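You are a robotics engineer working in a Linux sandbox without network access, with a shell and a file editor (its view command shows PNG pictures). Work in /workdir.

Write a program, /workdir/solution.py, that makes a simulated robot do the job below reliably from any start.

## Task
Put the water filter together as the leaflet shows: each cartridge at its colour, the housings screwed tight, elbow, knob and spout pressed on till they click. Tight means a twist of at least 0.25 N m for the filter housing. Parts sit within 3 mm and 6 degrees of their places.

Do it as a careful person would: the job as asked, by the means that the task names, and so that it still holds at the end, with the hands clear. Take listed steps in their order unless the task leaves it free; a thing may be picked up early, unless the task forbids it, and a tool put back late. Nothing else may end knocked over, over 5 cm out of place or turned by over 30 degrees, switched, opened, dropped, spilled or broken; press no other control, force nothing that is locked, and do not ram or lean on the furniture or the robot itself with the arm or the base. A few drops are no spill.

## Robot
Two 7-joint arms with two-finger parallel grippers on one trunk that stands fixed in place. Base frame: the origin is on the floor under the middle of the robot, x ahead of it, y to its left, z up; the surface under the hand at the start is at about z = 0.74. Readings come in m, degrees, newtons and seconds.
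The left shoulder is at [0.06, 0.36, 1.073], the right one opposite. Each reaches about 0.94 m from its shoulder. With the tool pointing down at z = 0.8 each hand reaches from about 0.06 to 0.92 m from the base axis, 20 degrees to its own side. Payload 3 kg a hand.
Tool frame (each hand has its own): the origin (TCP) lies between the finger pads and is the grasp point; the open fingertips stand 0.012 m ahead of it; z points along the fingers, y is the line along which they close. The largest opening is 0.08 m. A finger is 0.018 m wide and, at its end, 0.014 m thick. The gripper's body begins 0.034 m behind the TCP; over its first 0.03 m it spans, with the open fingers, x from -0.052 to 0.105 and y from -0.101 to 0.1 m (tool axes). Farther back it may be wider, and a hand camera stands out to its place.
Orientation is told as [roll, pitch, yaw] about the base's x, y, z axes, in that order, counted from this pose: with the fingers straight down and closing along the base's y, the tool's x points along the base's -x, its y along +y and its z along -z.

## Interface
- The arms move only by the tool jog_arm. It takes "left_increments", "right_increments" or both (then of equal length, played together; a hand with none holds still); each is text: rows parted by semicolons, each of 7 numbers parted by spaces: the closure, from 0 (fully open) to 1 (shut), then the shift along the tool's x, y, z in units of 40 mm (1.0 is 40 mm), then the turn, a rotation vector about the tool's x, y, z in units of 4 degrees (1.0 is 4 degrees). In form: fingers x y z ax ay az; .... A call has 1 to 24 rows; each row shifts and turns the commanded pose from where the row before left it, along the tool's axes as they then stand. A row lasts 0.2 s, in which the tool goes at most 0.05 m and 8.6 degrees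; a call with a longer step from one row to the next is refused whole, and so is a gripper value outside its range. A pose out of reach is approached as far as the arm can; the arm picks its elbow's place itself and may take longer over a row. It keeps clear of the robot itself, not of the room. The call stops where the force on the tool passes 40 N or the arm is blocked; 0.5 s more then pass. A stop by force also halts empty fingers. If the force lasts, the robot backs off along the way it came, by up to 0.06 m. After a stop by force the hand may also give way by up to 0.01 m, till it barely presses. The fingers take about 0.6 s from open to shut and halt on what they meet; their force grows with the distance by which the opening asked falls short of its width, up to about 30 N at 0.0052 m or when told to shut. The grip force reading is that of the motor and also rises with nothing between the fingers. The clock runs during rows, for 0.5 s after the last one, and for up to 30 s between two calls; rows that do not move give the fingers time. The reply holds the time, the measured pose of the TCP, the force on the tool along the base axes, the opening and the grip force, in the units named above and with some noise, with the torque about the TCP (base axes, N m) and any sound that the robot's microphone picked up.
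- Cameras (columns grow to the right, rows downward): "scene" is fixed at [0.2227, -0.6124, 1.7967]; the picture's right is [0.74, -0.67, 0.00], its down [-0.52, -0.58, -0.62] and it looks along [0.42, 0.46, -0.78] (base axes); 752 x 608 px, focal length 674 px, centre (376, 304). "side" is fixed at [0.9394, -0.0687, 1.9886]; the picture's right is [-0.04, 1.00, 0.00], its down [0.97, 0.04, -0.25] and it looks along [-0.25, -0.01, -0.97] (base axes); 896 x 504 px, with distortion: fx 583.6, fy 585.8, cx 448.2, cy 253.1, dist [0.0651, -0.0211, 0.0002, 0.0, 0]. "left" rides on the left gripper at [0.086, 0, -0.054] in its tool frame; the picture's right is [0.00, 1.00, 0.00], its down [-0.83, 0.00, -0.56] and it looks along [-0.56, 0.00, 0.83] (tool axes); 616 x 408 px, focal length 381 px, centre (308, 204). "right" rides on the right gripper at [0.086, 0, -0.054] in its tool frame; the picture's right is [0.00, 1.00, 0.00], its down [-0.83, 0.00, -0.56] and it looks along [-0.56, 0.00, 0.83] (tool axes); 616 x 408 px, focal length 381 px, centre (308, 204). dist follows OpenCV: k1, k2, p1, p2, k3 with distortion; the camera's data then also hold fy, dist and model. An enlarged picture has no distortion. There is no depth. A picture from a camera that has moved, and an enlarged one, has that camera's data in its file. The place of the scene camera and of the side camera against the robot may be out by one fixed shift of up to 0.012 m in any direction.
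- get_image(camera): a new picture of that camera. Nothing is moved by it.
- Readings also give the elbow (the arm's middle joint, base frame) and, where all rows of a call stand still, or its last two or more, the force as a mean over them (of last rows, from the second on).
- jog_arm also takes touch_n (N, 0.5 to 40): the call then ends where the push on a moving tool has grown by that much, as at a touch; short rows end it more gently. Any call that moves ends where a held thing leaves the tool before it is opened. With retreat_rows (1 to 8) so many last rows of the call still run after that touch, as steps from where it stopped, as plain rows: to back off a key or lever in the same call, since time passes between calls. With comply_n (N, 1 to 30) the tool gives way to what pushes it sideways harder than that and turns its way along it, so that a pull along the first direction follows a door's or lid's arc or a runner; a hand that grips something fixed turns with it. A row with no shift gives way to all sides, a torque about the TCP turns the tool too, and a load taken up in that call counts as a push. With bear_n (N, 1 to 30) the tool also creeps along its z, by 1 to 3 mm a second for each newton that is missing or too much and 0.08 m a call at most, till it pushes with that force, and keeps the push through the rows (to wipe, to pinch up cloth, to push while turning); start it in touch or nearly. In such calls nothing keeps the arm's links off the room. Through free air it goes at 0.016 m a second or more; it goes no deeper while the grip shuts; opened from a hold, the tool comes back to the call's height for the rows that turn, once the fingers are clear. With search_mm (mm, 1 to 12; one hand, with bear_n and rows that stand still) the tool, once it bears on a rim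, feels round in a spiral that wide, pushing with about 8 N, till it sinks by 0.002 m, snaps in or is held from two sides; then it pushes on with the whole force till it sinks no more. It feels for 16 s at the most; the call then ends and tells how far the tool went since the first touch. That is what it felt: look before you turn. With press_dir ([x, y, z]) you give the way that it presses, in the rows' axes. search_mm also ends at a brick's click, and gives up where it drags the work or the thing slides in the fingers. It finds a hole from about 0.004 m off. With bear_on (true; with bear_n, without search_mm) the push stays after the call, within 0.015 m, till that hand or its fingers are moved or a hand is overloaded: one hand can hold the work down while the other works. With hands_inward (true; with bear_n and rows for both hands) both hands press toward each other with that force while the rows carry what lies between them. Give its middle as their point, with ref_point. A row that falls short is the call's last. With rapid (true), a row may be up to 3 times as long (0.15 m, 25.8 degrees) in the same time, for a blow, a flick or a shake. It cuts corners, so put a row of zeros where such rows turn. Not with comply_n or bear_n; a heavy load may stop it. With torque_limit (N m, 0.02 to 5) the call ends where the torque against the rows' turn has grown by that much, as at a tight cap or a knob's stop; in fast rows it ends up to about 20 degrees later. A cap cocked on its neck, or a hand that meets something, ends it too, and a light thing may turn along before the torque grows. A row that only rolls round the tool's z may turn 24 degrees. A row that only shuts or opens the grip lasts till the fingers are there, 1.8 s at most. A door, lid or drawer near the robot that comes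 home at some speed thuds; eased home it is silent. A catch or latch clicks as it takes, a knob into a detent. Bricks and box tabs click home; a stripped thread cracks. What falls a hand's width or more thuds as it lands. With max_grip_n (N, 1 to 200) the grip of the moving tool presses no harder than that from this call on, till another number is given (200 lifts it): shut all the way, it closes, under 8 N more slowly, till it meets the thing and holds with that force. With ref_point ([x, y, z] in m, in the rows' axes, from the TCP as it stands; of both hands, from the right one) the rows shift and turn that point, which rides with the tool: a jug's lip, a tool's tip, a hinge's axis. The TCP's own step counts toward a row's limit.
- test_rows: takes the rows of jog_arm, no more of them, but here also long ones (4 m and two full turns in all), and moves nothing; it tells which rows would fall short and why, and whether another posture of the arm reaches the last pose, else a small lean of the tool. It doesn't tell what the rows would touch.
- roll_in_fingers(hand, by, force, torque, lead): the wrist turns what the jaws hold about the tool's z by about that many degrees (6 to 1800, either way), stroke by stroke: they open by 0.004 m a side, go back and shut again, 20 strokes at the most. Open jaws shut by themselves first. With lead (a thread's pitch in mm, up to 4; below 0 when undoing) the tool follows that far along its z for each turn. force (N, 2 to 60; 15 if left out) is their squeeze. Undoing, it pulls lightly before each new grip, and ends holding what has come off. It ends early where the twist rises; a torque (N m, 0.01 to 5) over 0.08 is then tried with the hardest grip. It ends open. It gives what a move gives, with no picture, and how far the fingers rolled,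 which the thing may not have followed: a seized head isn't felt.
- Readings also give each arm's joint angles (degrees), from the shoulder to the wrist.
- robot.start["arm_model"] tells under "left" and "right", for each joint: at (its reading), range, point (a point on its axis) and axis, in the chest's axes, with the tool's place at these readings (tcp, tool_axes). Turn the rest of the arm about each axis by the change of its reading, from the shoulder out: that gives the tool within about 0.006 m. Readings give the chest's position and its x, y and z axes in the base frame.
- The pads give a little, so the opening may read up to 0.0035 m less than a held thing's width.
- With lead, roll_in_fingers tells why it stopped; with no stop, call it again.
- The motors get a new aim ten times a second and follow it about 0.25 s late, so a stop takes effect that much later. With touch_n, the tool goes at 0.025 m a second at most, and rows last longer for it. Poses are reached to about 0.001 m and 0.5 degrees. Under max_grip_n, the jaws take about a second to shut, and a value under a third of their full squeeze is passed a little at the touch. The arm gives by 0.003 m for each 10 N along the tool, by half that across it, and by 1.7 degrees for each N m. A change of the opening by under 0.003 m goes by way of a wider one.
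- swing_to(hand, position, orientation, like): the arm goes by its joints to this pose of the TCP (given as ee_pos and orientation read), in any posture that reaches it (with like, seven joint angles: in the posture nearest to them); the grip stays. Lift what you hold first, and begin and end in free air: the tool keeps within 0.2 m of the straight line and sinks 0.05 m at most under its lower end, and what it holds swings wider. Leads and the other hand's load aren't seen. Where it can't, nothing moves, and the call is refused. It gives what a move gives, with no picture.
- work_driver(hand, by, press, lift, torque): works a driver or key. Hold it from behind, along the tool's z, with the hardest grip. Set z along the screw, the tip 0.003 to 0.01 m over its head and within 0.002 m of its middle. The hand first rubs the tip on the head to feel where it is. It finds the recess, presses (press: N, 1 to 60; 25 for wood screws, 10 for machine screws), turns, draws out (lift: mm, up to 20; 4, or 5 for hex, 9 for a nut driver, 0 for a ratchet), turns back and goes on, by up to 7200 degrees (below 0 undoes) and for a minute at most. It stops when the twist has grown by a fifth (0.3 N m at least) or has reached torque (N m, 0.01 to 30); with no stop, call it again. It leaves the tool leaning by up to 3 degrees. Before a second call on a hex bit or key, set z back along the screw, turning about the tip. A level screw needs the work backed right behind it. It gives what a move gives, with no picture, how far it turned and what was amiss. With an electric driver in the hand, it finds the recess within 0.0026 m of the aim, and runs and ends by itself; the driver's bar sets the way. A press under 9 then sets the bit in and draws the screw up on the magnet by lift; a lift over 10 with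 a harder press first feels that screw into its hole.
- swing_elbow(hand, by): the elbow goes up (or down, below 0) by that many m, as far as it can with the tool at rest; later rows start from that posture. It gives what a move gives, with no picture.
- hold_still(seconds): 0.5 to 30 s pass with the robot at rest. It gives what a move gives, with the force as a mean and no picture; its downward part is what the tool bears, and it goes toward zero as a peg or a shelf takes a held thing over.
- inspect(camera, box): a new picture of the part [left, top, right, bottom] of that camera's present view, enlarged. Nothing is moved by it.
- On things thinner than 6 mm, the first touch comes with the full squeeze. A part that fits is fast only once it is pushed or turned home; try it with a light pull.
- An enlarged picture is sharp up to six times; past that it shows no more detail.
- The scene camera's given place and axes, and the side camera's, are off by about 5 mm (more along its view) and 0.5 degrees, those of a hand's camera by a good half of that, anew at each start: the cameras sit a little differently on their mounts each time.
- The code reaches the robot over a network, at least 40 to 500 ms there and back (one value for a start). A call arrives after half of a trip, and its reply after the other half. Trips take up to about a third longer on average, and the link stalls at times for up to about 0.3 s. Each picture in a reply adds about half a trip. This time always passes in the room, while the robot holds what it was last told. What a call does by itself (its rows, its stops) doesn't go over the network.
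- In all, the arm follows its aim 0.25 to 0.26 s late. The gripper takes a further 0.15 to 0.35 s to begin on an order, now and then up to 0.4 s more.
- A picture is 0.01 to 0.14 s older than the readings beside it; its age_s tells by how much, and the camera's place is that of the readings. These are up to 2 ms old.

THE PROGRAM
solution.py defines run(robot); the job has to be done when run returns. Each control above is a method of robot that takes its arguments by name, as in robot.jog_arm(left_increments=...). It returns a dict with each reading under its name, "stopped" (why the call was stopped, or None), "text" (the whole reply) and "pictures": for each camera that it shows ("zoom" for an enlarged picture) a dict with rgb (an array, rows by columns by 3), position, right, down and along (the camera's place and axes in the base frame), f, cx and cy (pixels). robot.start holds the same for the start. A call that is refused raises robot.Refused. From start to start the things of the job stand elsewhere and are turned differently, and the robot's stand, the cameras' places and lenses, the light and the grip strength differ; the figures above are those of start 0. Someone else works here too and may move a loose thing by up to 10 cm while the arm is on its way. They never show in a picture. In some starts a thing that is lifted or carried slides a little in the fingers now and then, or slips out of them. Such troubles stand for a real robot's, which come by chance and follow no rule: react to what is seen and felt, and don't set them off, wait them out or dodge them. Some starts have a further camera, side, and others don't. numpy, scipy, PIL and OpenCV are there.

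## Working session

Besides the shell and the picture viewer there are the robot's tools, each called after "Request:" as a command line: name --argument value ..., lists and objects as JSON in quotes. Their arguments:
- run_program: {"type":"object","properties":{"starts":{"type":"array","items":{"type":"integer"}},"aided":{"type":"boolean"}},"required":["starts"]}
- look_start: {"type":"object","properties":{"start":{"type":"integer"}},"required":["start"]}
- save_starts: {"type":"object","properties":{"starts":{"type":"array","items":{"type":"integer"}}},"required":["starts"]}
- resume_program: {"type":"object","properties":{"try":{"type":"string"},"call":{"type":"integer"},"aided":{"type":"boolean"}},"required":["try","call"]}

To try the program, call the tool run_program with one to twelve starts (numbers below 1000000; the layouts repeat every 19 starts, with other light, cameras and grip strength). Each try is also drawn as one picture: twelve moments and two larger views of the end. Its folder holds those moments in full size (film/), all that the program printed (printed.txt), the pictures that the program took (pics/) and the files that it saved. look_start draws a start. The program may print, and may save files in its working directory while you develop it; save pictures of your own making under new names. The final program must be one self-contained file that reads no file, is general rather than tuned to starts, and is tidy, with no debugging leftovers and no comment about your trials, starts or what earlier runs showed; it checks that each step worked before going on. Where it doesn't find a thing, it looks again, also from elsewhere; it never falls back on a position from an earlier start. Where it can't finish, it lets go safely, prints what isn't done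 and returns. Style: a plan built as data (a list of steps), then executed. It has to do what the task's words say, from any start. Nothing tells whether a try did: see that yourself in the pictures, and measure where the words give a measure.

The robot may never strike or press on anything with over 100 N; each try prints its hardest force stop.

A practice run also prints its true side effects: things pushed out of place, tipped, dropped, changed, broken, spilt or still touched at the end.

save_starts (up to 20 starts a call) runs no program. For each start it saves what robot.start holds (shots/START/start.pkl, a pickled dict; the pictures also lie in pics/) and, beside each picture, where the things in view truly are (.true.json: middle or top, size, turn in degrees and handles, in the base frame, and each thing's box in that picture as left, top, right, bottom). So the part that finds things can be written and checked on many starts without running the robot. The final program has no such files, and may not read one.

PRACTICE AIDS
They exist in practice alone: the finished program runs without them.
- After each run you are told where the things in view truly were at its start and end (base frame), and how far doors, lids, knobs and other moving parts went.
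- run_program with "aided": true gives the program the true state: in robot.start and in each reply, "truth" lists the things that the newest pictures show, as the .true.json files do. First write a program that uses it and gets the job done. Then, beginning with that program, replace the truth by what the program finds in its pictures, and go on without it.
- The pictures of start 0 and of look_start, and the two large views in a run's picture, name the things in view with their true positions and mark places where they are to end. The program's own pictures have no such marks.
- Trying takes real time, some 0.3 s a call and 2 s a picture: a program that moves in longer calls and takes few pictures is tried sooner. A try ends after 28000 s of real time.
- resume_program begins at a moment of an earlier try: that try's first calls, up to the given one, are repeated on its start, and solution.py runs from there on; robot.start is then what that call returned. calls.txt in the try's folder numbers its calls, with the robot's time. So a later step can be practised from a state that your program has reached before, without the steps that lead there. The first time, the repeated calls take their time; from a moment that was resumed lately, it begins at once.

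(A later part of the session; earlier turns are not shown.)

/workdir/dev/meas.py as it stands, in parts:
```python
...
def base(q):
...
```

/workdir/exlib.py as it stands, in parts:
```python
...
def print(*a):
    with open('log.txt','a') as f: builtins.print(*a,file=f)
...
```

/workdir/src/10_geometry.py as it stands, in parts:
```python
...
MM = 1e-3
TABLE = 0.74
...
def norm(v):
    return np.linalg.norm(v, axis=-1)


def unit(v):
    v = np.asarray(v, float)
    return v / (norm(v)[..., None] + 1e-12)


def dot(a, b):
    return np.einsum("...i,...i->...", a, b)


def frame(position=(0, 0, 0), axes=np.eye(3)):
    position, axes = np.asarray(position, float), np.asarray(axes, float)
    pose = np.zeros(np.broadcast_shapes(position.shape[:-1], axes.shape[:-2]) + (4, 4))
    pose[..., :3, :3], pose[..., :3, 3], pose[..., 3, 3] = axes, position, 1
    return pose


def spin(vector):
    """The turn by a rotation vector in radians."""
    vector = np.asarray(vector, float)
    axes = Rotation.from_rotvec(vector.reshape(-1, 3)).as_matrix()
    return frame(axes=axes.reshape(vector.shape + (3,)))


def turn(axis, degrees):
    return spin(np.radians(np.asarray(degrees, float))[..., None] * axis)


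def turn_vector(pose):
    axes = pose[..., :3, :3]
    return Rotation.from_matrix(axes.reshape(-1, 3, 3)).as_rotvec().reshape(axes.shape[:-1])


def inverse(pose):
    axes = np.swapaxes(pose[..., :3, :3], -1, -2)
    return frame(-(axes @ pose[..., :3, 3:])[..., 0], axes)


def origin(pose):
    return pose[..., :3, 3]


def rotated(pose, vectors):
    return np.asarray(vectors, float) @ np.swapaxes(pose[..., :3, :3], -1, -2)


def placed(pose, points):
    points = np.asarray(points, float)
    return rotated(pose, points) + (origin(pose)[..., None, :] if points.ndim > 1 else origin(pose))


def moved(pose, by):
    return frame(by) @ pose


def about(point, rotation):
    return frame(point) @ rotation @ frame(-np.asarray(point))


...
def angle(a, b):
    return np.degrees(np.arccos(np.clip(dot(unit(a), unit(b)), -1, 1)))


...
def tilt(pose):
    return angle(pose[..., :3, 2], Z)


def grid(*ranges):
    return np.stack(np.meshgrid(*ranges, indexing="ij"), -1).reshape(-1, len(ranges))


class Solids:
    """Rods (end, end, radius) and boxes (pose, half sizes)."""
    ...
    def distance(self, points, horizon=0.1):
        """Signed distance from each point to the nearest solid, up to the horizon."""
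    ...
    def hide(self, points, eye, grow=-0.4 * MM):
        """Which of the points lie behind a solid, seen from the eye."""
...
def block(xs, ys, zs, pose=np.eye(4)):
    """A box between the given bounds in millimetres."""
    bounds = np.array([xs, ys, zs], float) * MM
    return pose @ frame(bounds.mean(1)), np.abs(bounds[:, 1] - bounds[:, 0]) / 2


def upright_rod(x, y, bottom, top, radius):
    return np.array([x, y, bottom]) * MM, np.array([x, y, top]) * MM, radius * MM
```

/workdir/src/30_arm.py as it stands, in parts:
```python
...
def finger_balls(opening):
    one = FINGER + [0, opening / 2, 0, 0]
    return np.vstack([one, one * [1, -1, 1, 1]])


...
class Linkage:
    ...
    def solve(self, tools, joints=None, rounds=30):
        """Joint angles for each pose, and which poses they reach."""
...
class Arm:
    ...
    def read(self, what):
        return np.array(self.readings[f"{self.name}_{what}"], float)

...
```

View /workdir/view/l.png

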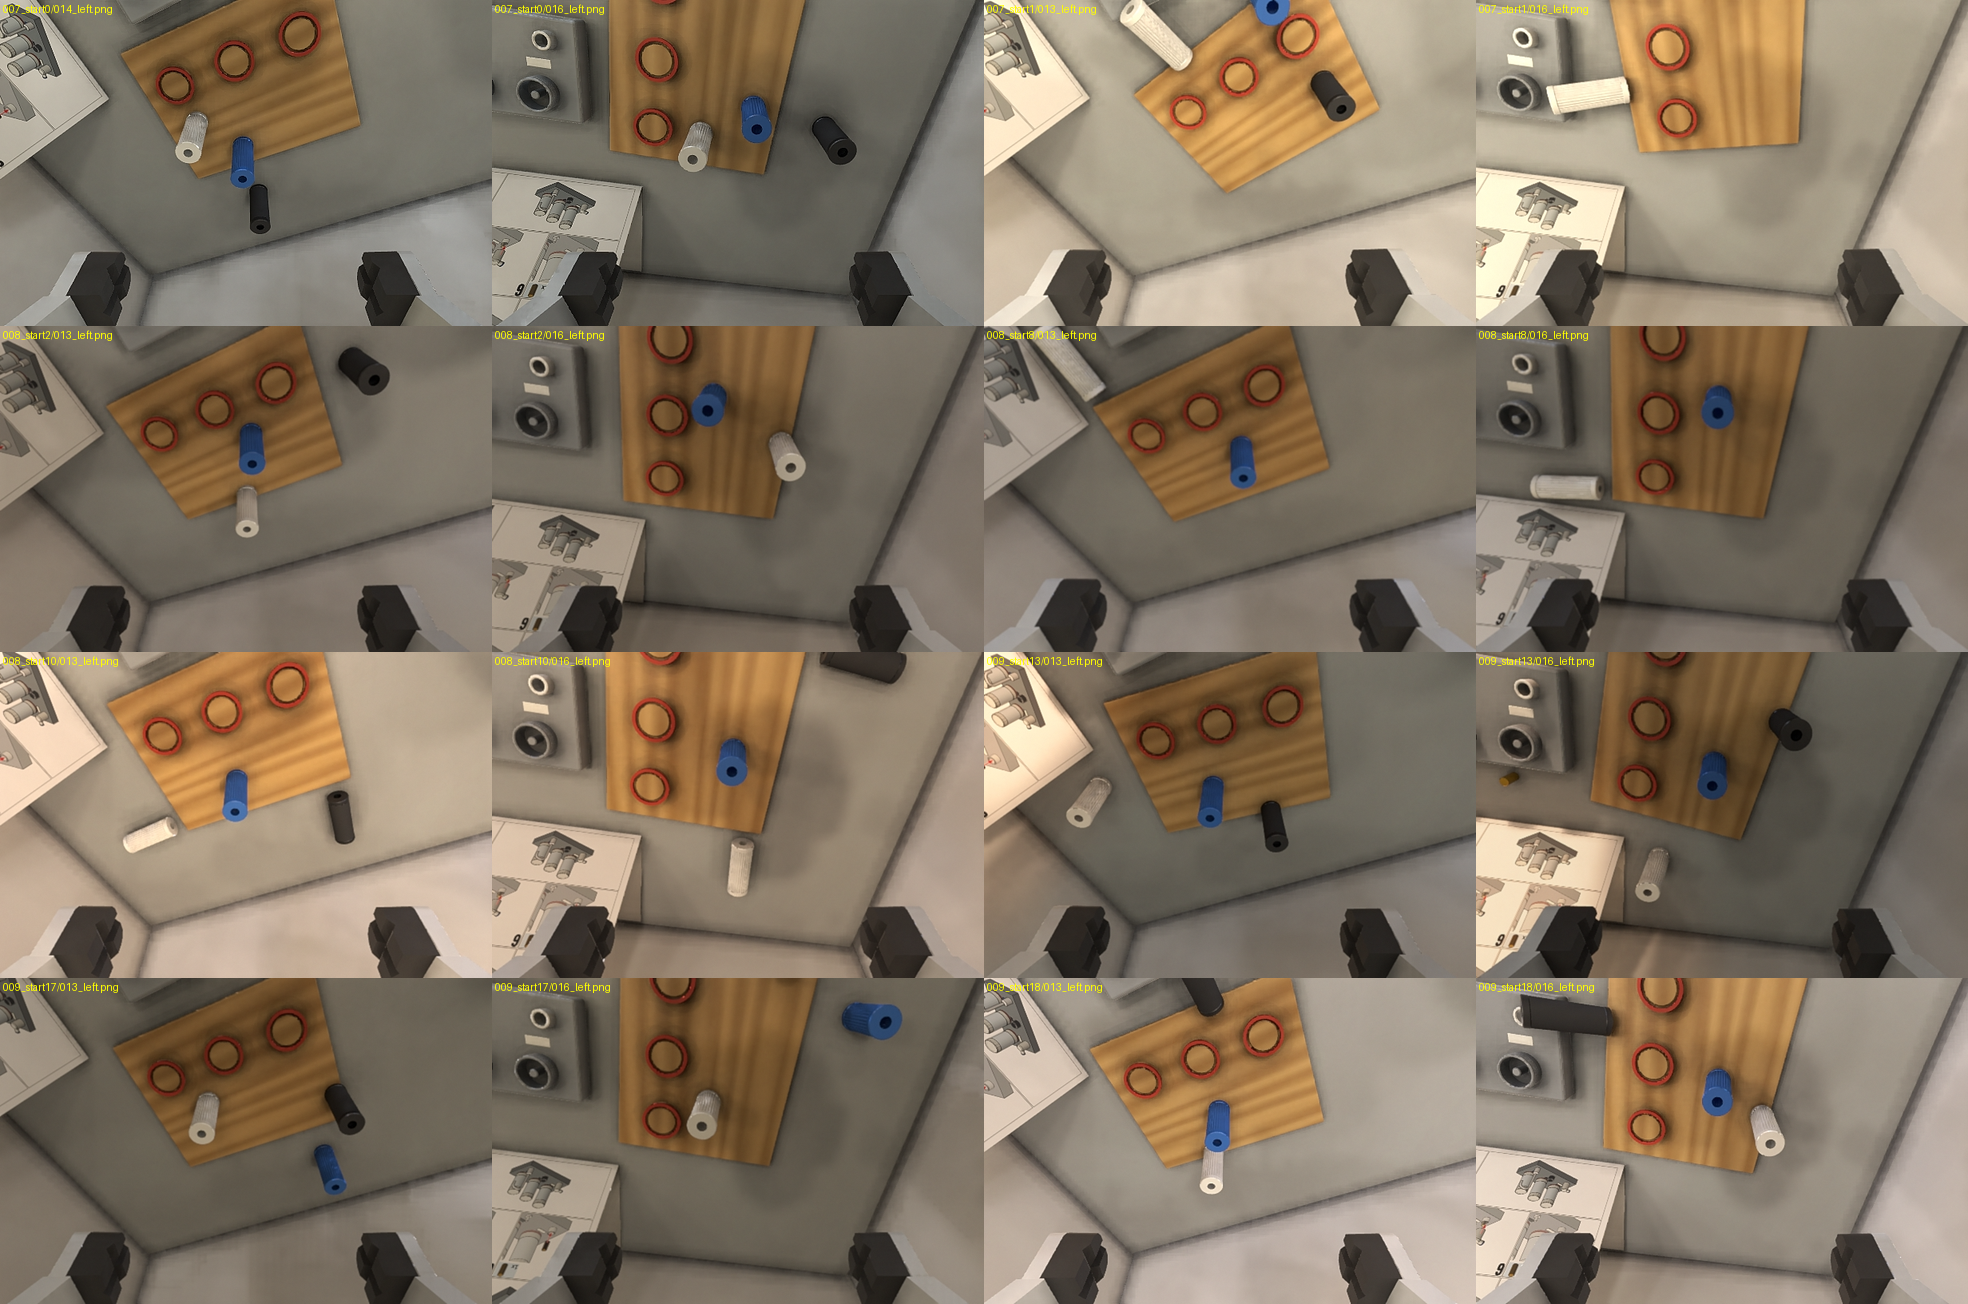

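```bash
cd /workdir; cat > src/20_shapes.py <<'E'


# ------------------------------------------------------------------------------------------ shapes

class Shape:
    """A rigid thing: sampled edges, coloured spots, solids, and the attitudes it may rest in."""

    def __init__(self, name, spacing=3.5):
        self.name, self.spacing = name, spacing
        self.edges = np.zeros((0, 7))
        self.spots, self.colours = np.zeros((0, 3)), []
        self.solids = Solids()
        self.rests = []

    def add_edges(self, points, tangents, radius=0):
        rows = np.column_stack([points * MM, unit(tangents + 0 * points), np.full(len(points), radius * MM)])
        self.edges = np.vstack([self.edges, rows])

    def line(self, a, b, radius=0):
        a, b = np.array([a, b], float)
        count = max(round(norm(b - a) / self.spacing), 2)
        self.add_edges(a + (b - a) * (np.arange(count)[:, None] + 0.5) / count, b - a, radius)

    def polygon(self, *corners):
        for a, b in zip(corners, corners[1:] + corners[:1]):
            self.line(a, b)

    def circle(self, centre, radius, axis=Z):
        count = int(np.clip(2 * np.pi * radius / self.spacing, 12, 36))
        spokes = rotated(turn(axis, np.arange(count) * 360 / count), Y)
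        self.add_edges(centre + radius * spokes, np.cross(axis, spokes))

    def tube(self, a, b, radius, solid=True):
        self.line(a, b, radius)
        self.line(a, b, -radius)
        if solid:
            self.solids.rods.append((np.array(a) * MM, np.array(b) * MM, radius * MM))

    def drum(self, bottom, top, radius, x=0, y=0):
        self.tube((x, y, bottom), (x, y, top), radius)
        self.circle((x, y, bottom), radius)
        self.circle((x, y, top), radius)

    def paint(self, colour, *points):
        self.spots = np.vstack([self.spots, np.array(points) * MM])
        self.colours += [colour] * len(points)

    def may_rest(self, headings=(0,), lean=0, roll=0, floor=4):
        attitude = turn(Y, lean) @ turn(Z, roll)
        lowest = min([min(a[2], b[2]) - r * norm(unit(b - a)[:2]) for a, b, r in self.solids.at(attitude).rods
                      if not self.solids.boxes], default=0)
        middle = rotated(attitude, self.middle)
        attitude = moved(attitude, [-middle[0], -middle[1], TABLE + floor * MM - lowest])
        self.rests += list(turn(Z, headings) @ attitude)

    @property
    def middle(self):
        return (self.edges[:, :3].min(0) + self.edges[:, :3].max(0)) / 2

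    def outline(self, pose, eye):
        """Points and tangents of the edges and silhouettes, as seen from the eye."""
        points, tangents = placed(pose, self.edges[:, :3]), rotated(pose, self.edges[:, 3:6])
        radii = self.edges[:, 6:]
        sight = eye - points
        sight -= tangents * dot(sight, tangents)[:, None]
        sine = np.minimum(np.abs(radii) / (norm(sight)[:, None] + 1e-9), 1)
        sight = unit(sight)
        points = points + radii * np.sqrt(1 - sine ** 2) * np.cross(tangents, sight) + np.abs(radii) * sine * sight
        return points, tangents


def all_round(step):
    return np.arange(0, 360, step)


DECK = 34
NECKS = {"white": (28, 85), "black": (28, 0), "blue": (28, -85)}
PORT, STEM, POST = (-40, 100), (-40, 0), (-40, -100)


def base_shape():
    shape = Shape("base")
    shape.solids.boxes.append(block((-67.5, 67.5), (-135, 135), (0, DECK)))
    for colour, (x, y) in NECKS.items():
        shape.polygon((-15.5, y - 15, DECK), (-4.5, y - 15, DECK), (-4.5, y + 15, DECK), (-15.5, y + 15, DECK))
        shape.paint(colour, (-10, y - 8, DECK), (-10, y + 8, DECK))
        shape.tube((x, y, DECK), (x, y, 53), 22.75)
        for height, radius in (53, 22.45), (53, 19.15), (52, 4.5):
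            shape.circle((x, y, height), radius)
    shape.drum(DECK, 49, 11, *PORT)
    shape.circle((*PORT, 49), 7.4)
    shape.drum(DECK, 37.5, 9, *STEM)
    for place, bottom, top, radius in (STEM, 37.5, 54, 4), (POST, DECK, 56, 6):
        shape.tube((*place, bottom), (*place, top), radius)
        shape.circle((*place, top - 0.5), radius - 0.5)
    shape.may_rest(np.arange(-30, 31, 3), floor=0)
    return shape


def board_shape(name, *fixtures):
    shape = Shape(name, spacing=12)
    shape.solids = Solids([upright_rod(x, y, 8, top, radius) for x, y, top, radius in fixtures],
                          [block((-150, 150), (-122.5, 122.5), (0, 8))])
    shape.polygon((-150, -122.5, 8), (150, -122.5, 8), (150, 122.5, 8), (-150, 122.5, 8))
    shape.paint("wood", *grid([-135, 0, 135], [-110, 0, 110], [8]))
    shape.may_rest(np.arange(-30, 31, 2), floor=0)
    return shape


def ring_shape():
    shape = Shape("ring")
    shape.drum(0, 4.7, 28)
    shape.circle((0, 0, 4.7), 23.4)
    shape.paint("red", *rotated(turn(Z, all_round(45)), [25.7, 0, 3]))
    for floor in 4, 18, DECK:
        shape.may_rest(floor=floor)
    return shape


def cartridge_shape(colour):
    shape = Shape(f"{colour} cartridge")
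    shape.drum(0, 7, 17.8)
    shape.tube((0, 0, 7), (0, 0, 88), 17.15)
    shape.drum(88, 95, 17.8)
    shape.circle((0, 0, 0), 6.3)
    shape.circle((0, 0, 95), 6.3)
    shape.paint(colour, *grid([-8, 8], [-8, 8], [9, 47, 86]))
    shape.may_rest()
    shape.may_rest(np.arange(0, 180, 9), lean=90)
    shape.may_rest(all_round(12), lean=60)
    return shape


def housing_shape():
    shape = Shape("housing")
    shape.drum(0, 16, 28)
    shape.tube((0, 0, 16), (0, 0, 88), 27.3, solid=False)
    shape.drum(88, 107.5, 27.7)
    shape.circle((0, 0, 0), 23)
    shape.paint("white", *grid([-14, 14], [-14, 14], [98]), (0, 0, 104), *rotated(turn(Z, all_round(90)), [25, 0, 8]))
    shape.may_rest()
    shape.may_rest(all_round(9), lean=90, floor=2)
    return shape


def strainer_shape():
    shape = Shape("strainer", spacing=2.5)
    shape.drum(0, 28, 6.5)
    shape.paint("brass", (0, 0, 6), (0, 0, 13), (0, 0, 20), (0, 0, 26))
    shape.may_rest()
    shape.may_rest(np.arange(0, 180, 20), lean=90)
    return shape


def elbow_shape():
    shape = Shape("elbow", spacing=3)
    shape.drum(0, 40.5, 15)
    shape.solids.rods.append(upright_rod(0, 0, 40.5, 43, 12.5))
    shape.tube((14, 0, 35.5), (27, 0, 35.5), 7)
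    shape.tube((27, 0, 35.5), (31, 0, 35.5), 7.5)
    shape.circle((27, 0, 35.5), 7.5, X)
    shape.circle((31, 0, 35.5), 7.5, X)
    shape.paint("white", (0, 0, 12), (0, 0, 25), (0, 0, 38), (18, 0, 35.5))
    shape.paint("blue", (29.5, -3, 35.5), (29.5, 3, 35.5))
    shape.may_rest(all_round(15))
    for roll in -75, 75, 180:
        shape.may_rest(all_round(15), lean=90, roll=roll, floor=0)
    return shape


def knob_shape():
    shape = Shape("knob", spacing=3)
    shape.drum(0, 23.5, 14.8)
    shape.paint("black", *grid([-7, 7], [-7, 7], [7, 18]))
    shape.may_rest()
    shape.may_rest(all_round(45), lean=30, floor=0)
    shape.may_rest(np.arange(0, 180, 30), lean=90)
    return shape


def spout_shape():
    shape = Shape("spout", spacing=4)
    shape.drum(0, 30, 13)
    bend = [(23 - 23 * np.cos(a), 0, 118 + 23 * np.sin(a)) for a in np.radians([0, 30, 60, 90])]
    path = [(0, 0, 34), *bend, *[(57 - x, 0, z) for x, _, z in bend[::-1]], (57, 0, 107)]
    for a, b in zip(path, path[1:]):
        shape.tube(a, b, 4.85)
    shape.circle(path[-1], 4.85)
    shape.paint("shiny", (0, 0, 8), (0, 0, 22), (0, 0, 55), (0, 0, 85), *path[1::2])
    shape.may_rest(all_round(12), floor=8)
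    for roll in -90, 90:
        shape.may_rest(all_round(6), lean=92, roll=roll)
    return shape
E
cat > src/40_vision.py <<'E'


# ------------------------------------------------------------------------------------------ vision

def ramp(value, low, high):
    return np.clip((value - low) / (high - low), 0, 1)


def likeness(colour, tone):
    """How well tones (log colour over the table's grey) match a colour, from 0 to 1."""
    red, green, blue = np.moveaxis(tone, -1, 0)
    neutral = ramp(np.abs(red - blue), 0.45, 0.2)
    return {"red": lambda: ramp(red - green, 0.45, 0.75),
            "blue": lambda: ramp(blue - red, 0.25, 0.6),
            "wood": lambda: ramp(red - blue, 0.3, 0.55),
            "brass": lambda: ramp(green - blue, 0.65, 1.0),
            "black": lambda: neutral * ramp(green, -0.3, -0.65),
            "white": lambda: neutral * ramp(green, -0.1, 0.25),
            "shiny": lambda: ramp(green, -0.8, -0.4) * (0.5 + 0.5 * neutral)}[colour]()


class View:
    """One picture from a hand's camera, with the fingers that stand in it."""

    def __init__(self, picture, arm):
        self.arm, self.tool = arm, arm.tool
        axes = Rotation.from_matrix(np.array([picture[key] for key in ("right", "down", "along")]).T)
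        self.mount = frame(picture["position"], axes.as_matrix())
        self.focus, self.centre = picture["f"], np.array([picture["cx"], picture["cy"]]) - 0.5
        self.rgb = cv2.GaussianBlur(np.asarray(picture["rgb"], np.float32), (0, 0), 0.7)
        self.size = np.array(self.rgb.shape[1::-1])
        pixels = self.rgb[::6, ::6].reshape(-1, 3) + 10
        self.grey = np.median(pixels[np.argsort(np.ptp(pixels, axis=1) / pixels.sum(1))[:len(pixels) // 2]], 0)
        self.free = np.ones(self.rgb.shape[:2], np.uint8)
        cloud = finger_balls(arm.opening)
        cloud = np.vstack([cloud, cloud[cloud[:, 2] < -0.02] + [0, 0, -0.01, 0.003]])
        centres, local = self.project(placed(self.tool, cloud[:, :3]))
        for centre, radius in zip(centres, (cloud[:, 3] + 1.5 * MM) * self.focus * norm(local) / local[:, 2] ** 2):
            cv2.circle(self.free, tuple(np.int32(centre).tolist()), int(radius), 0, -1)

    @property
    def camera(self):
        return self.mount @ self.arm.lens

    def project(self, points):
        local = placed(inverse(self.camera), points)
        return local[..., :2] / np.maximum(local[..., 2:], 0.01) * self.focus + self.centre, local

    def shows(self, points, screens):
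        pixels, local = self.project(points)
        shown = (local[:, 2] > 0.03) & (pixels > 4).all(1) & (pixels < self.size - 5).all(1)
        shown[shown] = self.free[tuple(np.int32(pixels[shown]).T[::-1])] > 0
        shown[shown] = ~screens.hide(points[shown], origin(self.camera))
        return shown

    def sample(self, pixels):
        maps = np.float32(pixels).reshape(len(pixels), -1, 2)
        return cv2.remap(self.rgb, maps, None, cv2.INTER_LINEAR, borderMode=cv2.BORDER_REPLICATE).reshape(
            pixels.shape[:-1] + (3,))

    def tone(self, rgb):
        return np.log((rgb + 10) / self.grey)

    def edges_near(self, pixels, normals, reach):
        """For each pixel, the offset along its normal to the likeliest edge, and that edge's clarity."""
        stride = max(1.0, np.median(reach) / 5)
        steps = stride * np.arange(-int(2 * reach.max() / stride) - 3, int(2 * reach.max() / stride) + 4)
        sideways = normals[:, ::-1] * [1.5, -1.5] * stride
        line = pixels[:, None] + steps[:, None] * normals[:, None]
        left, middle, right = (self.sample(line + k * sideways[:, None]) for k in (-1, 0, 1))
        profile = (left + middle + right) / 3
        slope = norm(profile[:, 2:] - profile[:, :-2])
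        strength = np.maximum(slope - 0.67 * norm(left - right)[:, 1:-1], 0) / (profile[:, 1:-1].mean(-1) + 40)
        clarity = strength ** 2 / (strength ** 2 + 0.06 ** 2)
        peaks = (slope[:, 1:-1] >= slope[:, :-2]) & (slope[:, 1:-1] > slope[:, 2:])
        merit = peaks * (clarity * strength ** 0.25)[:, 1:-1] * np.exp(-0.5 * (steps[2:-2] / reach[:, None]) ** 2)
        rows, best = np.arange(len(pixels)), merit.argmax(1) + 1
        before, at, after = (slope[rows, best + k] for k in (-1, 0, 1))
        fraction = np.clip(0.5 * (before - after) / np.minimum(before - 2 * at + after, -1e-6), -1, 1)
        return steps[best + 1] + stride * fraction, clarity[rows, best] * (merit.max(1) > 0)

    def match(self, shape, pose, reach, screens):
        """Pairs the shape's visible outline with the picture's edges."""
        points, tangents = shape.outline(pose, origin(self.camera))
        shown = self.shows(points, screens + shape.solids.at(pose))
        if shown.sum() < 4:
            return None
        pixels, local = self.project(points[shown])
        along = unit(self.project(points[shown] + 1e-4 * tangents[shown])[0] - pixels)
        normals, grain = along[:, ::-1] * [1, -1], local[:, 2] / self.focus
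        offsets, clarity = self.edges_near(pixels, normals, np.maximum(reach / grain, 0.8))
        pull = np.column_stack([normals, -dot(normals, local[:, :2]) / local[:, 2]])
        return Match(points[shown], local, pull, offsets * grain, clarity, grain)


@dataclass
class Match:
    points: np.ndarray
    local: np.ndarray
    pull: np.ndarray
    offsets: np.ndarray
    clarity: np.ndarray
    grain: np.ndarray


def fit(shape, pose, views, reaches, slack=(20, 15), screens=Solids(), calibrate=()):
    """Moves the shape till its outline lies on the edges of the views.

    The reaches (mm) say how far edges are sought in each round, the slack (mm, degrees; one value
    or one for each axis) how far the pose may be out.  The lenses of the arms in calibrate are fitted too.
    """
    slack = np.r_[np.ones(3) * slack[0] * MM, np.ones(3) * np.radians(slack[1]),
                  ([4 * MM] * 3 + [np.radians(0.6)] * 3) * len(calibrate)]
    start = pose
    for reach in np.array(reaches) * MM:
        pivot, rows, offsets, weights, spreads = placed(pose, shape.middle), [], [], [], []
        for view in views:
            match = view.match(shape, pose, reach, screens)
            if match:
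                pull = rotated(view.camera, match.pull)
                lens = -np.hstack([match.pull, np.cross(match.local, match.pull)])
                rows.append(np.hstack([pull, np.cross(match.points - pivot, pull)]
                                      + [lens * (arm is view.arm) for arm in calibrate]))
                offsets.append(match.offsets)
                weights.append(match.clarity)
                spreads.append(np.hypot(0.35 * reach, 0.4 * match.grain))
        if not rows:
            break
        rows, offsets, weights, spreads = map(np.concatenate, (rows, offsets, weights, spreads))
        drift = np.concatenate([pivot - placed(start, shape.middle), turn_vector(pose @ inverse(start))]
                               + [np.r_[origin(arm.lens), turn_vector(arm.lens)] for arm in calibrate])
        step = np.zeros(len(slack))
        for width in 3, 2, 1.5, 1.5:
            trust = 0.2 * weights / spreads ** 2 / (1 + ((offsets - rows @ step) / (width * spreads)) ** 2) ** 2
            step = np.linalg.solve((rows.T * trust) @ rows + np.diag(slack ** -2),
                                   rows.T @ (trust * offsets) - drift / slack ** 2)
        pose = moved(about(pivot, spin(step[3:6])) @ pose, step[:3])
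        for arm, change in zip(calibrate, step[6:].reshape(-1, 6)):
            arm.lens = arm.lens @ frame(change[:3]) @ spin(change[3:])
    return pose


def support(shape, pose, views, screens=Solids()):
    """The share of the shape's visible outline that the views bear out."""
    found, sought = 0, 0.25 * len(shape.edges)
    for view in views:
        match = view.match(shape, pose, 0.8 * MM, screens)
        if match:
            found += match.clarity @ np.exp(-0.5 * match.offsets ** 2 / ((0.5 * MM) ** 2 + (0.7 * match.grain) ** 2))
            sought += len(match.offsets)
    return found / sought


def colouring(shape, pose, views, screens=Solids()):
    """The share of the shape's visible spots that have their colour."""
    points, found, sought = placed(pose, shape.spots), 0, 0.5
    for view in views:
        shown = view.shows(points, screens)
        tones = view.tone(view.sample(view.project(points)[0]))
        found += sum(likeness(colour, tone) for colour, tone, ok in zip(shape.colours, tones, shown) if ok)
        sought += shown.sum()
    return found / sought


class Chart:
    """The views laid over each other on level planes, to scan the table for a shape."""

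    CELL, LAYER, MARGIN = 4 * MM, 6 * MM, 52
    CORNER, CELLS = np.array([0.28, -0.76]), np.array([184, 390])

    def __init__(self, views):
        self.views, self.layers = views, {}

    def layer(self, level, colour=None):
        """At one height: the likeness to a colour, or else the edges as vectors of doubled angle."""
        if (level, colour) not in self.layers:
            fine = self.CORNER + (grid(*map(np.arange, 2 * self.CELLS)) - 0.5) * self.CELL / 2
            total, weights = 0, 0.15
            for view in self.views:
                plane = frame([*fine[0], TABLE + level * self.LAYER])
                local = (inverse(view.camera) @ plane)[:3, [1, 0, 3]] * [self.CELL / 2, self.CELL / 2, 1]
                warp = np.vstack([local[:2] * view.focus + view.centre[:, None] * local[2], local[2]])
                rgb, free = (cv2.warpPerspective(image, warp, tuple(2 * self.CELLS[::-1]), flags=cv2.WARP_INVERSE_MAP | 1)
                             for image in (view.rgb, view.free))
                eye = np.float32(origin(view.camera) - origin(plane))
                xs, ys = (np.arange(n, dtype=np.float32) * np.float32(self.CELL) for n in self.CELLS)
                steepness = eye[2] ** 2 / (eye[2] ** 2 + (xs[:, None] - eye[0]) ** 2 + (ys - eye[1]) ** 2)
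                weight = cv2.erode(free, np.ones((5, 5)))[::2, ::2] * steepness ** 2
                if colour:
                    value = likeness(colour, view.tone(self.halved(rgb)))[None]
                else:
                    dx, dy = (cv2.Sobel(rgb, -1, *order, scale=0.25) for order in ((0, 1), (1, 0)))
                    xx, yy, xy, light = (cv2.transform(image, np.ones((1, 3))) for image in (dx * dx, dy * dy, dx * dy, rgb))
                    scale = xx + yy + (0.1 * (light / 3 + 40)) ** 2
                    value = np.array([self.halved(cv2.GaussianBlur(part / scale, (0, 0), 0.9)) for part in (xx - yy, 2 * xy)])
                total, weights = total + weight * value, weights + weight
            self.layers[level, colour] = np.pad(np.float32(total / weights), [(0, 0)] + [(self.MARGIN,) * 2] * 2)
        return self.layers[level, colour]

    @staticmethod
    def halved(image):
        return cv2.resize(image, None, fx=0.5, fy=0.5, interpolation=cv2.INTER_AREA)

    def under(self, point, colour=None):
        i, j = np.int32(np.round(point[:2] / self.CELL)) + self.MARGIN
        return self.layer(round((point[2] - TABLE) / self.LAYER), colour)[:, i:i + self.CELLS[0], j:j + self.CELLS[1]]

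    def candidates(self, shape, taken, count):
        """The likeliest resting poses of the shape, outside the solids that are taken."""
        cells = np.column_stack([self.CORNER + grid(*map(np.arange, self.CELLS)) * self.CELL, np.zeros(self.CELLS.prod())])
        found, zenith, vacancies = [], 50 * Z, {}
        for rest in shape.rests:
            points, tangents = shape.outline(rest, zenith)
            chosen = np.flatnonzero((np.abs(tangents[:, 2]) < 0.55) & ~shape.solids.at(rest).hide(points, zenith))
            chosen = chosen[np.unique(np.linspace(0, len(chosen) - 1, 60).astype(int))]
            edges = np.zeros(self.CELLS, np.float32)
            for point, (x, y) in zip(points[chosen], unit(tangents[chosen, :2])):
                for part, factor in zip(self.under(point), (y * y - x * x, -2 * x * y)):
                    cv2.scaleAdd(part, factor / len(chosen), edges, edges)
            colours = np.mean([self.under(point, colour)[0] for point, colour in zip(placed(rest, shape.spots), shape.colours)], 0)
            height = round(placed(rest, shape.middle)[2], 3)
            if height not in vacancies:
                vacancies[height] = taken.distance(cells + height * Z, 0.01).reshape(self.CELLS) > 0
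            merit = edges * (0.15 + colours) * vacancies[height]
            peaks = np.flatnonzero((merit == cv2.dilate(merit, np.ones((7, 7)))) & (merit > 0))
            found += [(merit.flat[k], moved(rest, cells[k])) for k in peaks[np.argsort(-merit.flat[peaks])[:count]]]
        poses, marks = [], []
        for _, pose in sorted(found, key=lambda item: -item[0]):
            mark = placed(pose, shape.spots)
            if len(poses) < count and all(norm(mark - other).max() > 0.015 for other in marks):
                poses.append(pose)
                marks.append(mark)
        return poses
E
cat > dev/lib.py <<'E'
import glob,pickle,time,types,sys
for _f in sorted(glob.glob('/workdir/src/*.py')): exec(compile(open(_f).read(),_f,'exec'))
class FakeArm:
    def __init__(s,n): s.name=n; s.lens=np.eye(4)
def load(s):
    d=pickle.load(open(f'/workdir/data/{s}.pkl','rb')); arms={n:FakeArm(n) for n in('left','right')}; V=[]
    for p in d['pics']:
        a=arms[p['hand']]; a.tool=p['tool']; a.opening=p['opening']; V.append(View(p,a))
    return d,arms,V
def overlay(v,items,scale=1,crop=None):
    im=np.clip(v.rgb,0,255).astype('u1')
    im=cv2.resize(im,None,fx=scale,fy=scale,interpolation=cv2.INTER_CUBIC)
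    for it in items:
        sh,pose=it[:2]; col=it[2] if len(it)>2 else (0,255,0)
        P,_=sh.outline(pose,origin(v.camera)); ok=v.shows(P,sh.solids.at(pose))
        for u in (v.project(P[ok])[0]+.5)*scale-.5: cv2.circle(im,(int(u[0]*8),int(u[1]*8)),6,col,-1,shift=3)
    if crop is not None:
        c=((v.project(crop[0][None])[0][0]+.5)*scale); im=cv2.getRectSubPix(im,(crop[1],crop[1]),(float(round(c[0]))+.5,float(round(c[1]))+.5))
    return im
def sheet(ims,name,cols=3,s=1):
    h=max(i.shape[0] for i in ims);w=max(i.shape[1] for i in ims)
    ims=[np.pad(i,((0,h-i.shape[0]),(0,w-i.shape[1]),(0,0))) for i in ims]
    while len(ims)%cols: ims.append(ims[0]*0)
    im=np.vstack([np.hstack(ims[i:i+cols]) for i in range(0,len(ims),cols)])
    cv2.imwrite('/workdir/view/'+name,cv2.resize(im,None,fx=s,fy=s,interpolation=cv2.INTER_AREA)[...,::-1])
E
cat > dev/t_base.py <<'E'
from lib import *
B=base_shape(); out={}
for s in range(19):
    d,arms,V=load(s); t0=time.time()
    tb=[t for t in d['truth'] if t['name']=='water filter base'][0]['centre']
    ch=Chart([V[8]]); c=ch.candidates(B,Solids(),3); t1=time.time()
    res=[]
    for p in c:
        p=fit(B,p,[V[8]],[5,4,3,2,1.5,1],(10,(.5,.5,5))); res.append((support(B,p,[V[8]])*colouring(B,p,[V[8]]),p))
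    p=max(res,key=lambda r:r[0])[1]; W=V[:4]+V[8:12]
    p=fit(B,p,W,[8,6,5,4,3,2,1.5,1,.7,.5,.4,.4],(10,(.3,.3,5)),calibrate=list(arms.values()))
    print(s,[round(r[0],2) for r in res],(1e3*(origin(p)-[tb[0],tb[1],.74])).round(1),np.degrees(turn_vector(p)).round(2),[round(support(B,p,[v]),2) for v in W],*[np.r_[origin(a.lens)*1e3,np.degrees(turn_vector(a.lens))].round(1) for a in arms.values()],round(t1-t0,1),round(time.time()-t1,1))
    out[s]=(p,{n:a.lens for n,a in arms.items()})
    if s==7: sheet([overlay(v,[(B,p)]) for v in W],'m.png',3)
pickle.dump(out,open('/workdir/data/cal.pkl','wb'))
E
cd dev; python t_base.py 2>&1 | sed 's/np.float64//g'
```

```text
0 [(0.52), (0.06), (0.08)] [-0.5 -0.9  1.1] [-0.06  0.07 -0.01] [(0.57), (0.61), (0.64), (0.64), (0.56), (0.59), (0.62), (0.64)] [ 0.6  0.9 -2.3  0.1 -0.1  0.1] [ 0.4  0.7  1.1 -0.   0.3  0.1] 0.2 0.3
1 [(0.52), (0.06), (0.06)] [-0.3 -0.5  0.7] [-0.06  0.12  0.18] [(0.53), (0.54), (0.61), (0.66), (0.56), (0.52), (0.63), (0.65)] [ 0.2  2.3  1.4 -0.   0.  -0.1] [ 2.   2.   3.1 -0.1 -0.1 -0.1] 0.2 0.4
2 [(0.44), (0.05), (0.07)] [-0.2  0.3  0.1] [-0.05  0.1   0.14] [(0.51), (0.51), (0.59), (0.65), (0.47), (0.5), (0.55), (0.6)] [ 0.8 -2.5 -1.4 -0.1  0.1 -0. ] [-0.8 -3.9 -0.1 -0.2  0.  -0.1] 0.2 0.4
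3 [(0.48), (0.05), (0.07)] [-0.4 -0.4  1.2] [-0.17  0.05  0.19] [(0.48), (0.52), (0.57), (0.62), (0.52), (0.54), (0.56), (0.63)] [ 0.6  0.6 -6.2  0.2 -0.1 -0.3] [-0.7  0.2 -2.3 -0.  -0.1  0. ] 0.2 0.3
4 [(0.51), (0.07), (0.06)] [-0.1  0.2  0.6] [-0.04  0.02  0.16] [(0.58), (0.56), (0.62), (0.64), (0.56), (0.56), (0.62), (0.66)] [-0.7 -2.6 -7.9  0.5  0.3 -0.4] [-1.2  1.9 -2.8  0.2 -0.3 -0.2] 0.2 0.4
5 [(0.48), (0.08), (0.06)] [-0.5  0.1 -0. ] [-0.02 -0.03  0.1 ] [(0.56), (0.58), (0.62), (0.65), (0.52), (0.54), (0.58), (0.62)] [-0.8  0.3  0.2  0.2  0.2  0.1] [-0.4  1.9 -4.2  0.1 -0.1 -0.3] 0.2 0.4
6 [(0.49), (0.06), (0.07)] [-0.2  0.3  1.4] [-0.07  0.07  0.05] [(0.47), (0.5), (0.56), (0.54), (0.53), (0.55), (0.58), (0.61)] [ 0.6  1.6  3.1  0.  -0.2 -0.1] [-1.5 -2.7  2.  -0.2 -0.  -0.2] 0.3 0.5
7 [(0.54), (0.08), (0.08)] [0.4 0.5 0.5] [ 0.06 -0.02 -0.06] [(0.49), (0.51), (0.59), (0.64), (0.59), (0.61), (0.62), (0.67)] [-0.9  2.2 -1.7  0.1  0.1  0.1] [ 1.8 -1.5  2.6  0.4 -0.1 -0.2] 0.2 0.5
8 [(0.51), (0.07), (0.06)] [-0.1  0.   0.2] [-0.07  0.07  0.09] [(0.48), (0.53), (0.56), (0.65), (0.55), (0.56), (0.61), (0.65)] [ 0.8  1.5  5.3 -0.1 -0.1 -0.1] [-1.   1.8 -0.8 -0.   0.1  0. ] 0.3 0.5
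9 [(0.52), (0.06), (0.07)] [-0.3 -0.6  0.6] [ 0.01  0.04 -0.01] [(0.53), (0.53), (0.58), (0.66), (0.57), (0.57), (0.6), (0.65)] [-0.7  2.   3.  -0.6 -0.1 -0.3] [-0.4  0.8 -0.1  0.   0.3 -0.2] 0.2 0.5
10 [(0.51), (0.06), (0.07)] [-0.1 -0.4  0.7] [-0.14  0.03  0.21] [(0.54), (0.54), (0.6), (0.66), (0.55), (0.55), (0.6), (0.66)] [ 0.2  1.6  6.3 -0.2 -0.1 -0.3] [ 0.4  2.7 -1.4 -0.   0.3 -0.3] 0.2 0.5
11 [(0.5), (0.06), (0.07)] [0.4 0.8 0.8] [0.04 0.02 0.03] [(0.52), (0.55), (0.6), (0.64), (0.54), (0.57), (0.6), (0.65)] [-1.8 -2.6  8.1  0.3  0.   0.1] [ 0.4 -0.1 -0.2 -0.  -0.2  0. ] 0.2 0.3
12 [(0.45), (0.05), (0.06)] [-0.1 -0.4  0.9] [-0.03  0.13 -0.08] [(0.56), (0.6), (0.63), (0.67), (0.48), (0.53), (0.56), (0.64)] [-2.7  1.2 -0.8  0.2 -0.1 -0.1] [ 1.  -0.6  2.4 -0.1 -0.   0.2] 0.2 0.4
13 [(0.44), (0.07), (0.08)] [-0.4 -0.9  0.4] [-0.18  0.11  0.23] [(0.51), (0.58), (0.58), (0.6), (0.48), (0.54), (0.6), (0.6)] [ 0.5 -0.6 -0.4 -0.1 -0.  -0.6] [-3.  -0.2  2.7 -0.2  0.1  0. ] 0.2 0.5
14 [(0.53), (0.06), (0.07)] [-0.3  0.7  0.4] [0.08 0.01 0.05] [(0.56), (0.54), (0.58), (0.63), (0.57), (0.55), (0.61), (0.65)] [ 1.2 -0.5 -2.6  0.  -0.1 -0.1] [-0.4 -1.2 -2.5  0.3 -0.1  0.3] 0.2 0.4
15 [(0.51), (0.06), (0.08)] [-0.3  0.6  0.7] [ 0.   -0.08  0.12] [(0.55), (0.58), (0.59), (0.66), (0.55), (0.55), (0.59), (0.65)] [-2.8 -2.2 -4.4  0.3 -0.1 -0.2] [-0.4  0.8  1.2 -0.1 -0.1 -0.1] 0.2 0.3
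16 [(0.49), (0.06), (0.07)] [-0.3 -0.2  0.8] [-0.2  -0.03  0.25] [(0.52), (0.55), (0.62), (0.62), (0.53), (0.5), (0.58), (0.64)] [-3.8 -2.5 -3.4  0.2 -0.3 -0.2] [-2.  -0.8 -4.3 -0.3  0.2 -0.1] 0.2 0.4
17 [(0.53), (0.06), (0.08)] [0.4 0.4 0.8] [0.01 0.03 0.06] [(0.52), (0.54), (0.59), (0.66), (0.58), (0.57), (0.63), (0.66)] [ 1.1 -0.1 -2.3  0.3  0.1 -0.2] [ 1.3 -0.3 -1.4  0.1 -0.1  0.1] 0.2 0.4
18 [(0.49), (0.07), (0.05)] [-0.4 -0.   0.7] [ 0.03  0.07 -0.02] [(0.52), (0.56), (0.52), (0.64), (0.53), (0.55), (0.6), (0.62)] [ 1.8  0.4  0.1  0.3  0.1 -0.1] [-2.9  1.2  5.1  0.1 -0.1 -0.2] 0.2 0.3
```

```bash
cd /workdir/dev; cat > t_parts.py <<'E'
from lib import *
cal=pickle.load(open('/workdir/data/cal.pkl','rb'))
B=base_shape(); BD=board_shape('board')
S=[(housing_shape(),3,'filter housing'),(cartridge_shape('blue'),1,'mineral cartridge'),(cartridge_shape('black'),1,'carbon cartridge'),(ring_shape(),3,'sealing ring'),(cartridge_shape('white'),1,'sediment cartridge'),(knob_shape(),1,'tap knob'),(elbow_shape(),1,'inlet elbow'),(strainer_shape(),1,'thimble strainer'),(spout_shape(),1,'swivel spout')]
out={}
for s in map(int,sys.argv[1:]):
    d,arms,V=load(s); t0=time.time(); base,l=cal[s]
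    for n in arms: arms[n].lens=l[n]
    W=[V[i] for i in(0,3,4,5,6,7,8,11,12,13,14,15)]
    ch=Chart(W); taken=B.solids.at(base); items=[(B,base)]
    leaf=Solids(boxes=[block((0,298),(-197,222),(-200,0),base@frame([.172,0,0])@turn(Y,-60.3))]); 
    print('start',s,[(np.round(np.array(t['centre'])-origin(base),3),t['size'],t['yaw']) for t in d['truth'] if t['name']=='leaflet'])
    for sh,n,name in [(BD,2,'board')]+S:
        t1=time.time(); c=ch.candidates(sh,taken+leaf,n+7); t2=time.time(); res=[]
        for k,p in enumerate(c):
            p=fit(sh,p,W,[6,4,3,2,1.5,1,1],(8,12) if sh is not BD else((8,8,1),(.2,.2,4)),taken+leaf); a,b=support(sh,p,W,taken+leaf),colouring(sh,p,W,taken+leaf)
            res.append((a*(.15+b),a,b,k,p))
        res.sort(key=lambda r:-r[0]); got=[]; rest=[]
        for r in res:
            m=placed(r[4],sh.middle)
            if any(norm(m-placed(g[4],sh.middle))<(.1 if sh is BD else .03) for g in got): continue
            (got if len(got)<n else rest).append(r)
        T=[t for t in d['truth'] if name in t['name']]
        txt=''
        for g in got:
            m=placed(g[4],sh.middle); t=min(T,key=lambda t:norm(m-t['centre'])); e=(m-t['centre'])*1e3
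            txt+=f" [{g[1]:.2f} {g[2]:.2f} #{g[3]} e{np.round(e).astype(int)} t{tilt(g[4]):.0f}/{t['tilt']}{' BAD' if norm(e)>9 else ''}]"
            items.append((sh,g[4])); taken=taken+sh.solids.at(g[4])
        print(f'  {sh.name:16s}',txt,'next',[f'{r[1]:.2f} {r[2]:.2f}' for r in rest[:1]],f'{t2-t1:.1f}s {time.time()-t2:.1f}s')
    out[s]=[(i[0].name,i[1]) for i in items]
    pickle.dump(out[s],open(f'/workdir/data/found{s}.pkl','wb'))
    sheet([overlay(v,items) for v in W],f'm{s}.png',4,.8)
E
python t_parts.py 7 1 13
```

```text
start 7 [(array([ 0.27 , -0.001,  0.132]), [0.42, 0.193, 0.265], -90.0)]
  board             [0.80 0.94 #0 e[ 1  1 -3] t0/0] [0.71 0.86 #1 e[ 1 -1 -7] t0/0] next [] 0.5s 1.2s
  housing           [0.64 0.72 #1 e[ 1  0 -2] t0/0] [0.62 0.70 #0 e[ 1  1 -2] t0/0] [0.47 0.40 #8 e[ 1  0 -2] t91/90] next ['0.15 0.58'] 3.3s 1.6s
  blue cartridge    [0.69 0.93 #0 e[0 0 0] t0/0] next ['0.16 0.52'] 3.1s 1.6s
  black cartridge   [0.54 0.99 #0 e[1 2 0] t89/90] next ['0.17 0.95'] 1.5s 1.5s
  ring              [0.69 0.98 #5 e[1 0 2] t3/0] [0.68 0.98 #2 e[1 1 1] t0/0] [0.60 0.97 #0 e[0 1 0] t3/0] next ['0.66 0.00'] 0.5s 1.5s
  white cartridge   [0.67 0.62 #0 e[1 0 0] t0/0] next ['0.25 0.95'] 0.8s 1.6s
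  knob              [0.74 0.80 #1 e[ 0  1 -3] t1/0] next ['0.35 0.86'] 0.2s 1.7s
  elbow             [0.72 0.93 #0 e[1 1 0] t89/90] next [] 0.7s 2.5s
  strainer          [0.74 0.73 #0 e[1 0 0] t3/0] next ['0.47 0.69'] 0.8s 1.7s
  spout             [0.54 0.97 #0 e[4 0 0] t89/90] next ['0.27 0.98'] 3.3s 2.6s
start 1 [(array([0.27 , 0.   , 0.132]), [0.42, 0.193, 0.265], -90.0)]
  board             [0.71 0.97 #5 e[ 0 -1 -7] t0/0] [0.69 0.93 #7 e[ 0  0 -3] t0/0] next [] 0.5s 1.1s
  housing           [0.47 0.56 #1 e[ 0 -1  2] t91/90] [0.48 0.45 #0 e[0 0 0] t1/0] [0.48 0.38 #3 e[1 1 0] t91/90] next ['0.12 0.37'] 3.4s 1.4s
  blue cartridge    [0.66 0.97 #0 e[-1  0  0] t0/0] next ['0.18 0.51'] 3.1s 1.5s
  black cartridge   [0.71 0.99 #0 e[ 0  0 -1] t0/0] next ['0.17 0.81'] 1.3s 1.3s
  ring              [0.71 0.98 #0 e[ 0 -1  1] t0/0] [0.68 0.97 #2 e[ 0 -1  1] t1/0] [0.60 0.85 #1 e[-1 -1 -2] t7/0] next ['0.56 0.00'] 0.4s 1.9s
  white cartridge   [0.63 0.82 #0 e[ 0 -1  0] t65/65] next ['0.25 0.77'] 0.9s 2.1s
  knob              [0.68 0.79 #2 e[ 0  0 -1] t2/0] next ['0.29 0.53'] 0.2s 1.6s
  elbow             [0.69 0.72 #0 e[0 0 0] t1/0] next [] 0.8s 1.8s
  strainer          [0.66 0.71 #0 e[0 0 0] t2/0] next ['0.39 0.00'] 0.6s 1.6s
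  spout             [0.43 0.98 #0 e[ 2 -3  1] t88/90] next ['0.20 0.97'] 2.5s 2.7s
start 13 [(array([0.27 , 0.001, 0.133]), [0.42, 0.193, 0.265], -90.0)]
  board             [0.68 0.97 #2 e[-1 -1 -4] t0/0] [0.64 0.88 #1 e[ 0 -1 -7] t0/0] next [] 0.5s 1.2s
  housing           [0.52 0.63 #0 e[0 0 0] t0/0] [0.46 0.56 #1 e[ 1 -1  2] t90/90] [0.43 0.42 #5 e[0 0 1] t91/90] next ['0.24 0.80'] 3.4s 1.4s
  blue cartridge    [0.59 0.99 #0 e[-1  0 -1] t0/0] next ['0.19 0.54'] 3.1s 1.7s
  black cartridge   [0.62 0.99 #0 e[ 0  0 -3] t0/0] next ['0.16 0.98'] 1.2s 1.5s
  ring              [0.64 0.98 #0 e[-1 -1  0] t2/0] [0.59 0.93 #2 e[-1 -1  0] t1/0] [0.58 0.89 #1 e[0 0 1] t1/0] next ['0.50 0.00'] 0.4s 2.0s
  white cartridge   [0.52 0.62 #0 e[-1  0  2] t2/0] next ['0.26 0.82'] 0.8s 2.2s
  knob              [0.64 0.81 #1 e[ 0 -1 -2] t1/0] next ['0.36 0.68'] 0.2s 1.7s
  elbow             [0.65 0.69 #0 e[ 1 -2  0] t0/0] next [] 0.7s 2.0s
  strainer          [0.56 0.71 #0 e[ 0  0 -1] t1/0] next ['0.40 0.00'] 0.5s 1.7s
  spout             [0.48 0.93 #0 e[0 2 1] t94/94] next ['0.44 0.92'] 2.4s 2.4s
```

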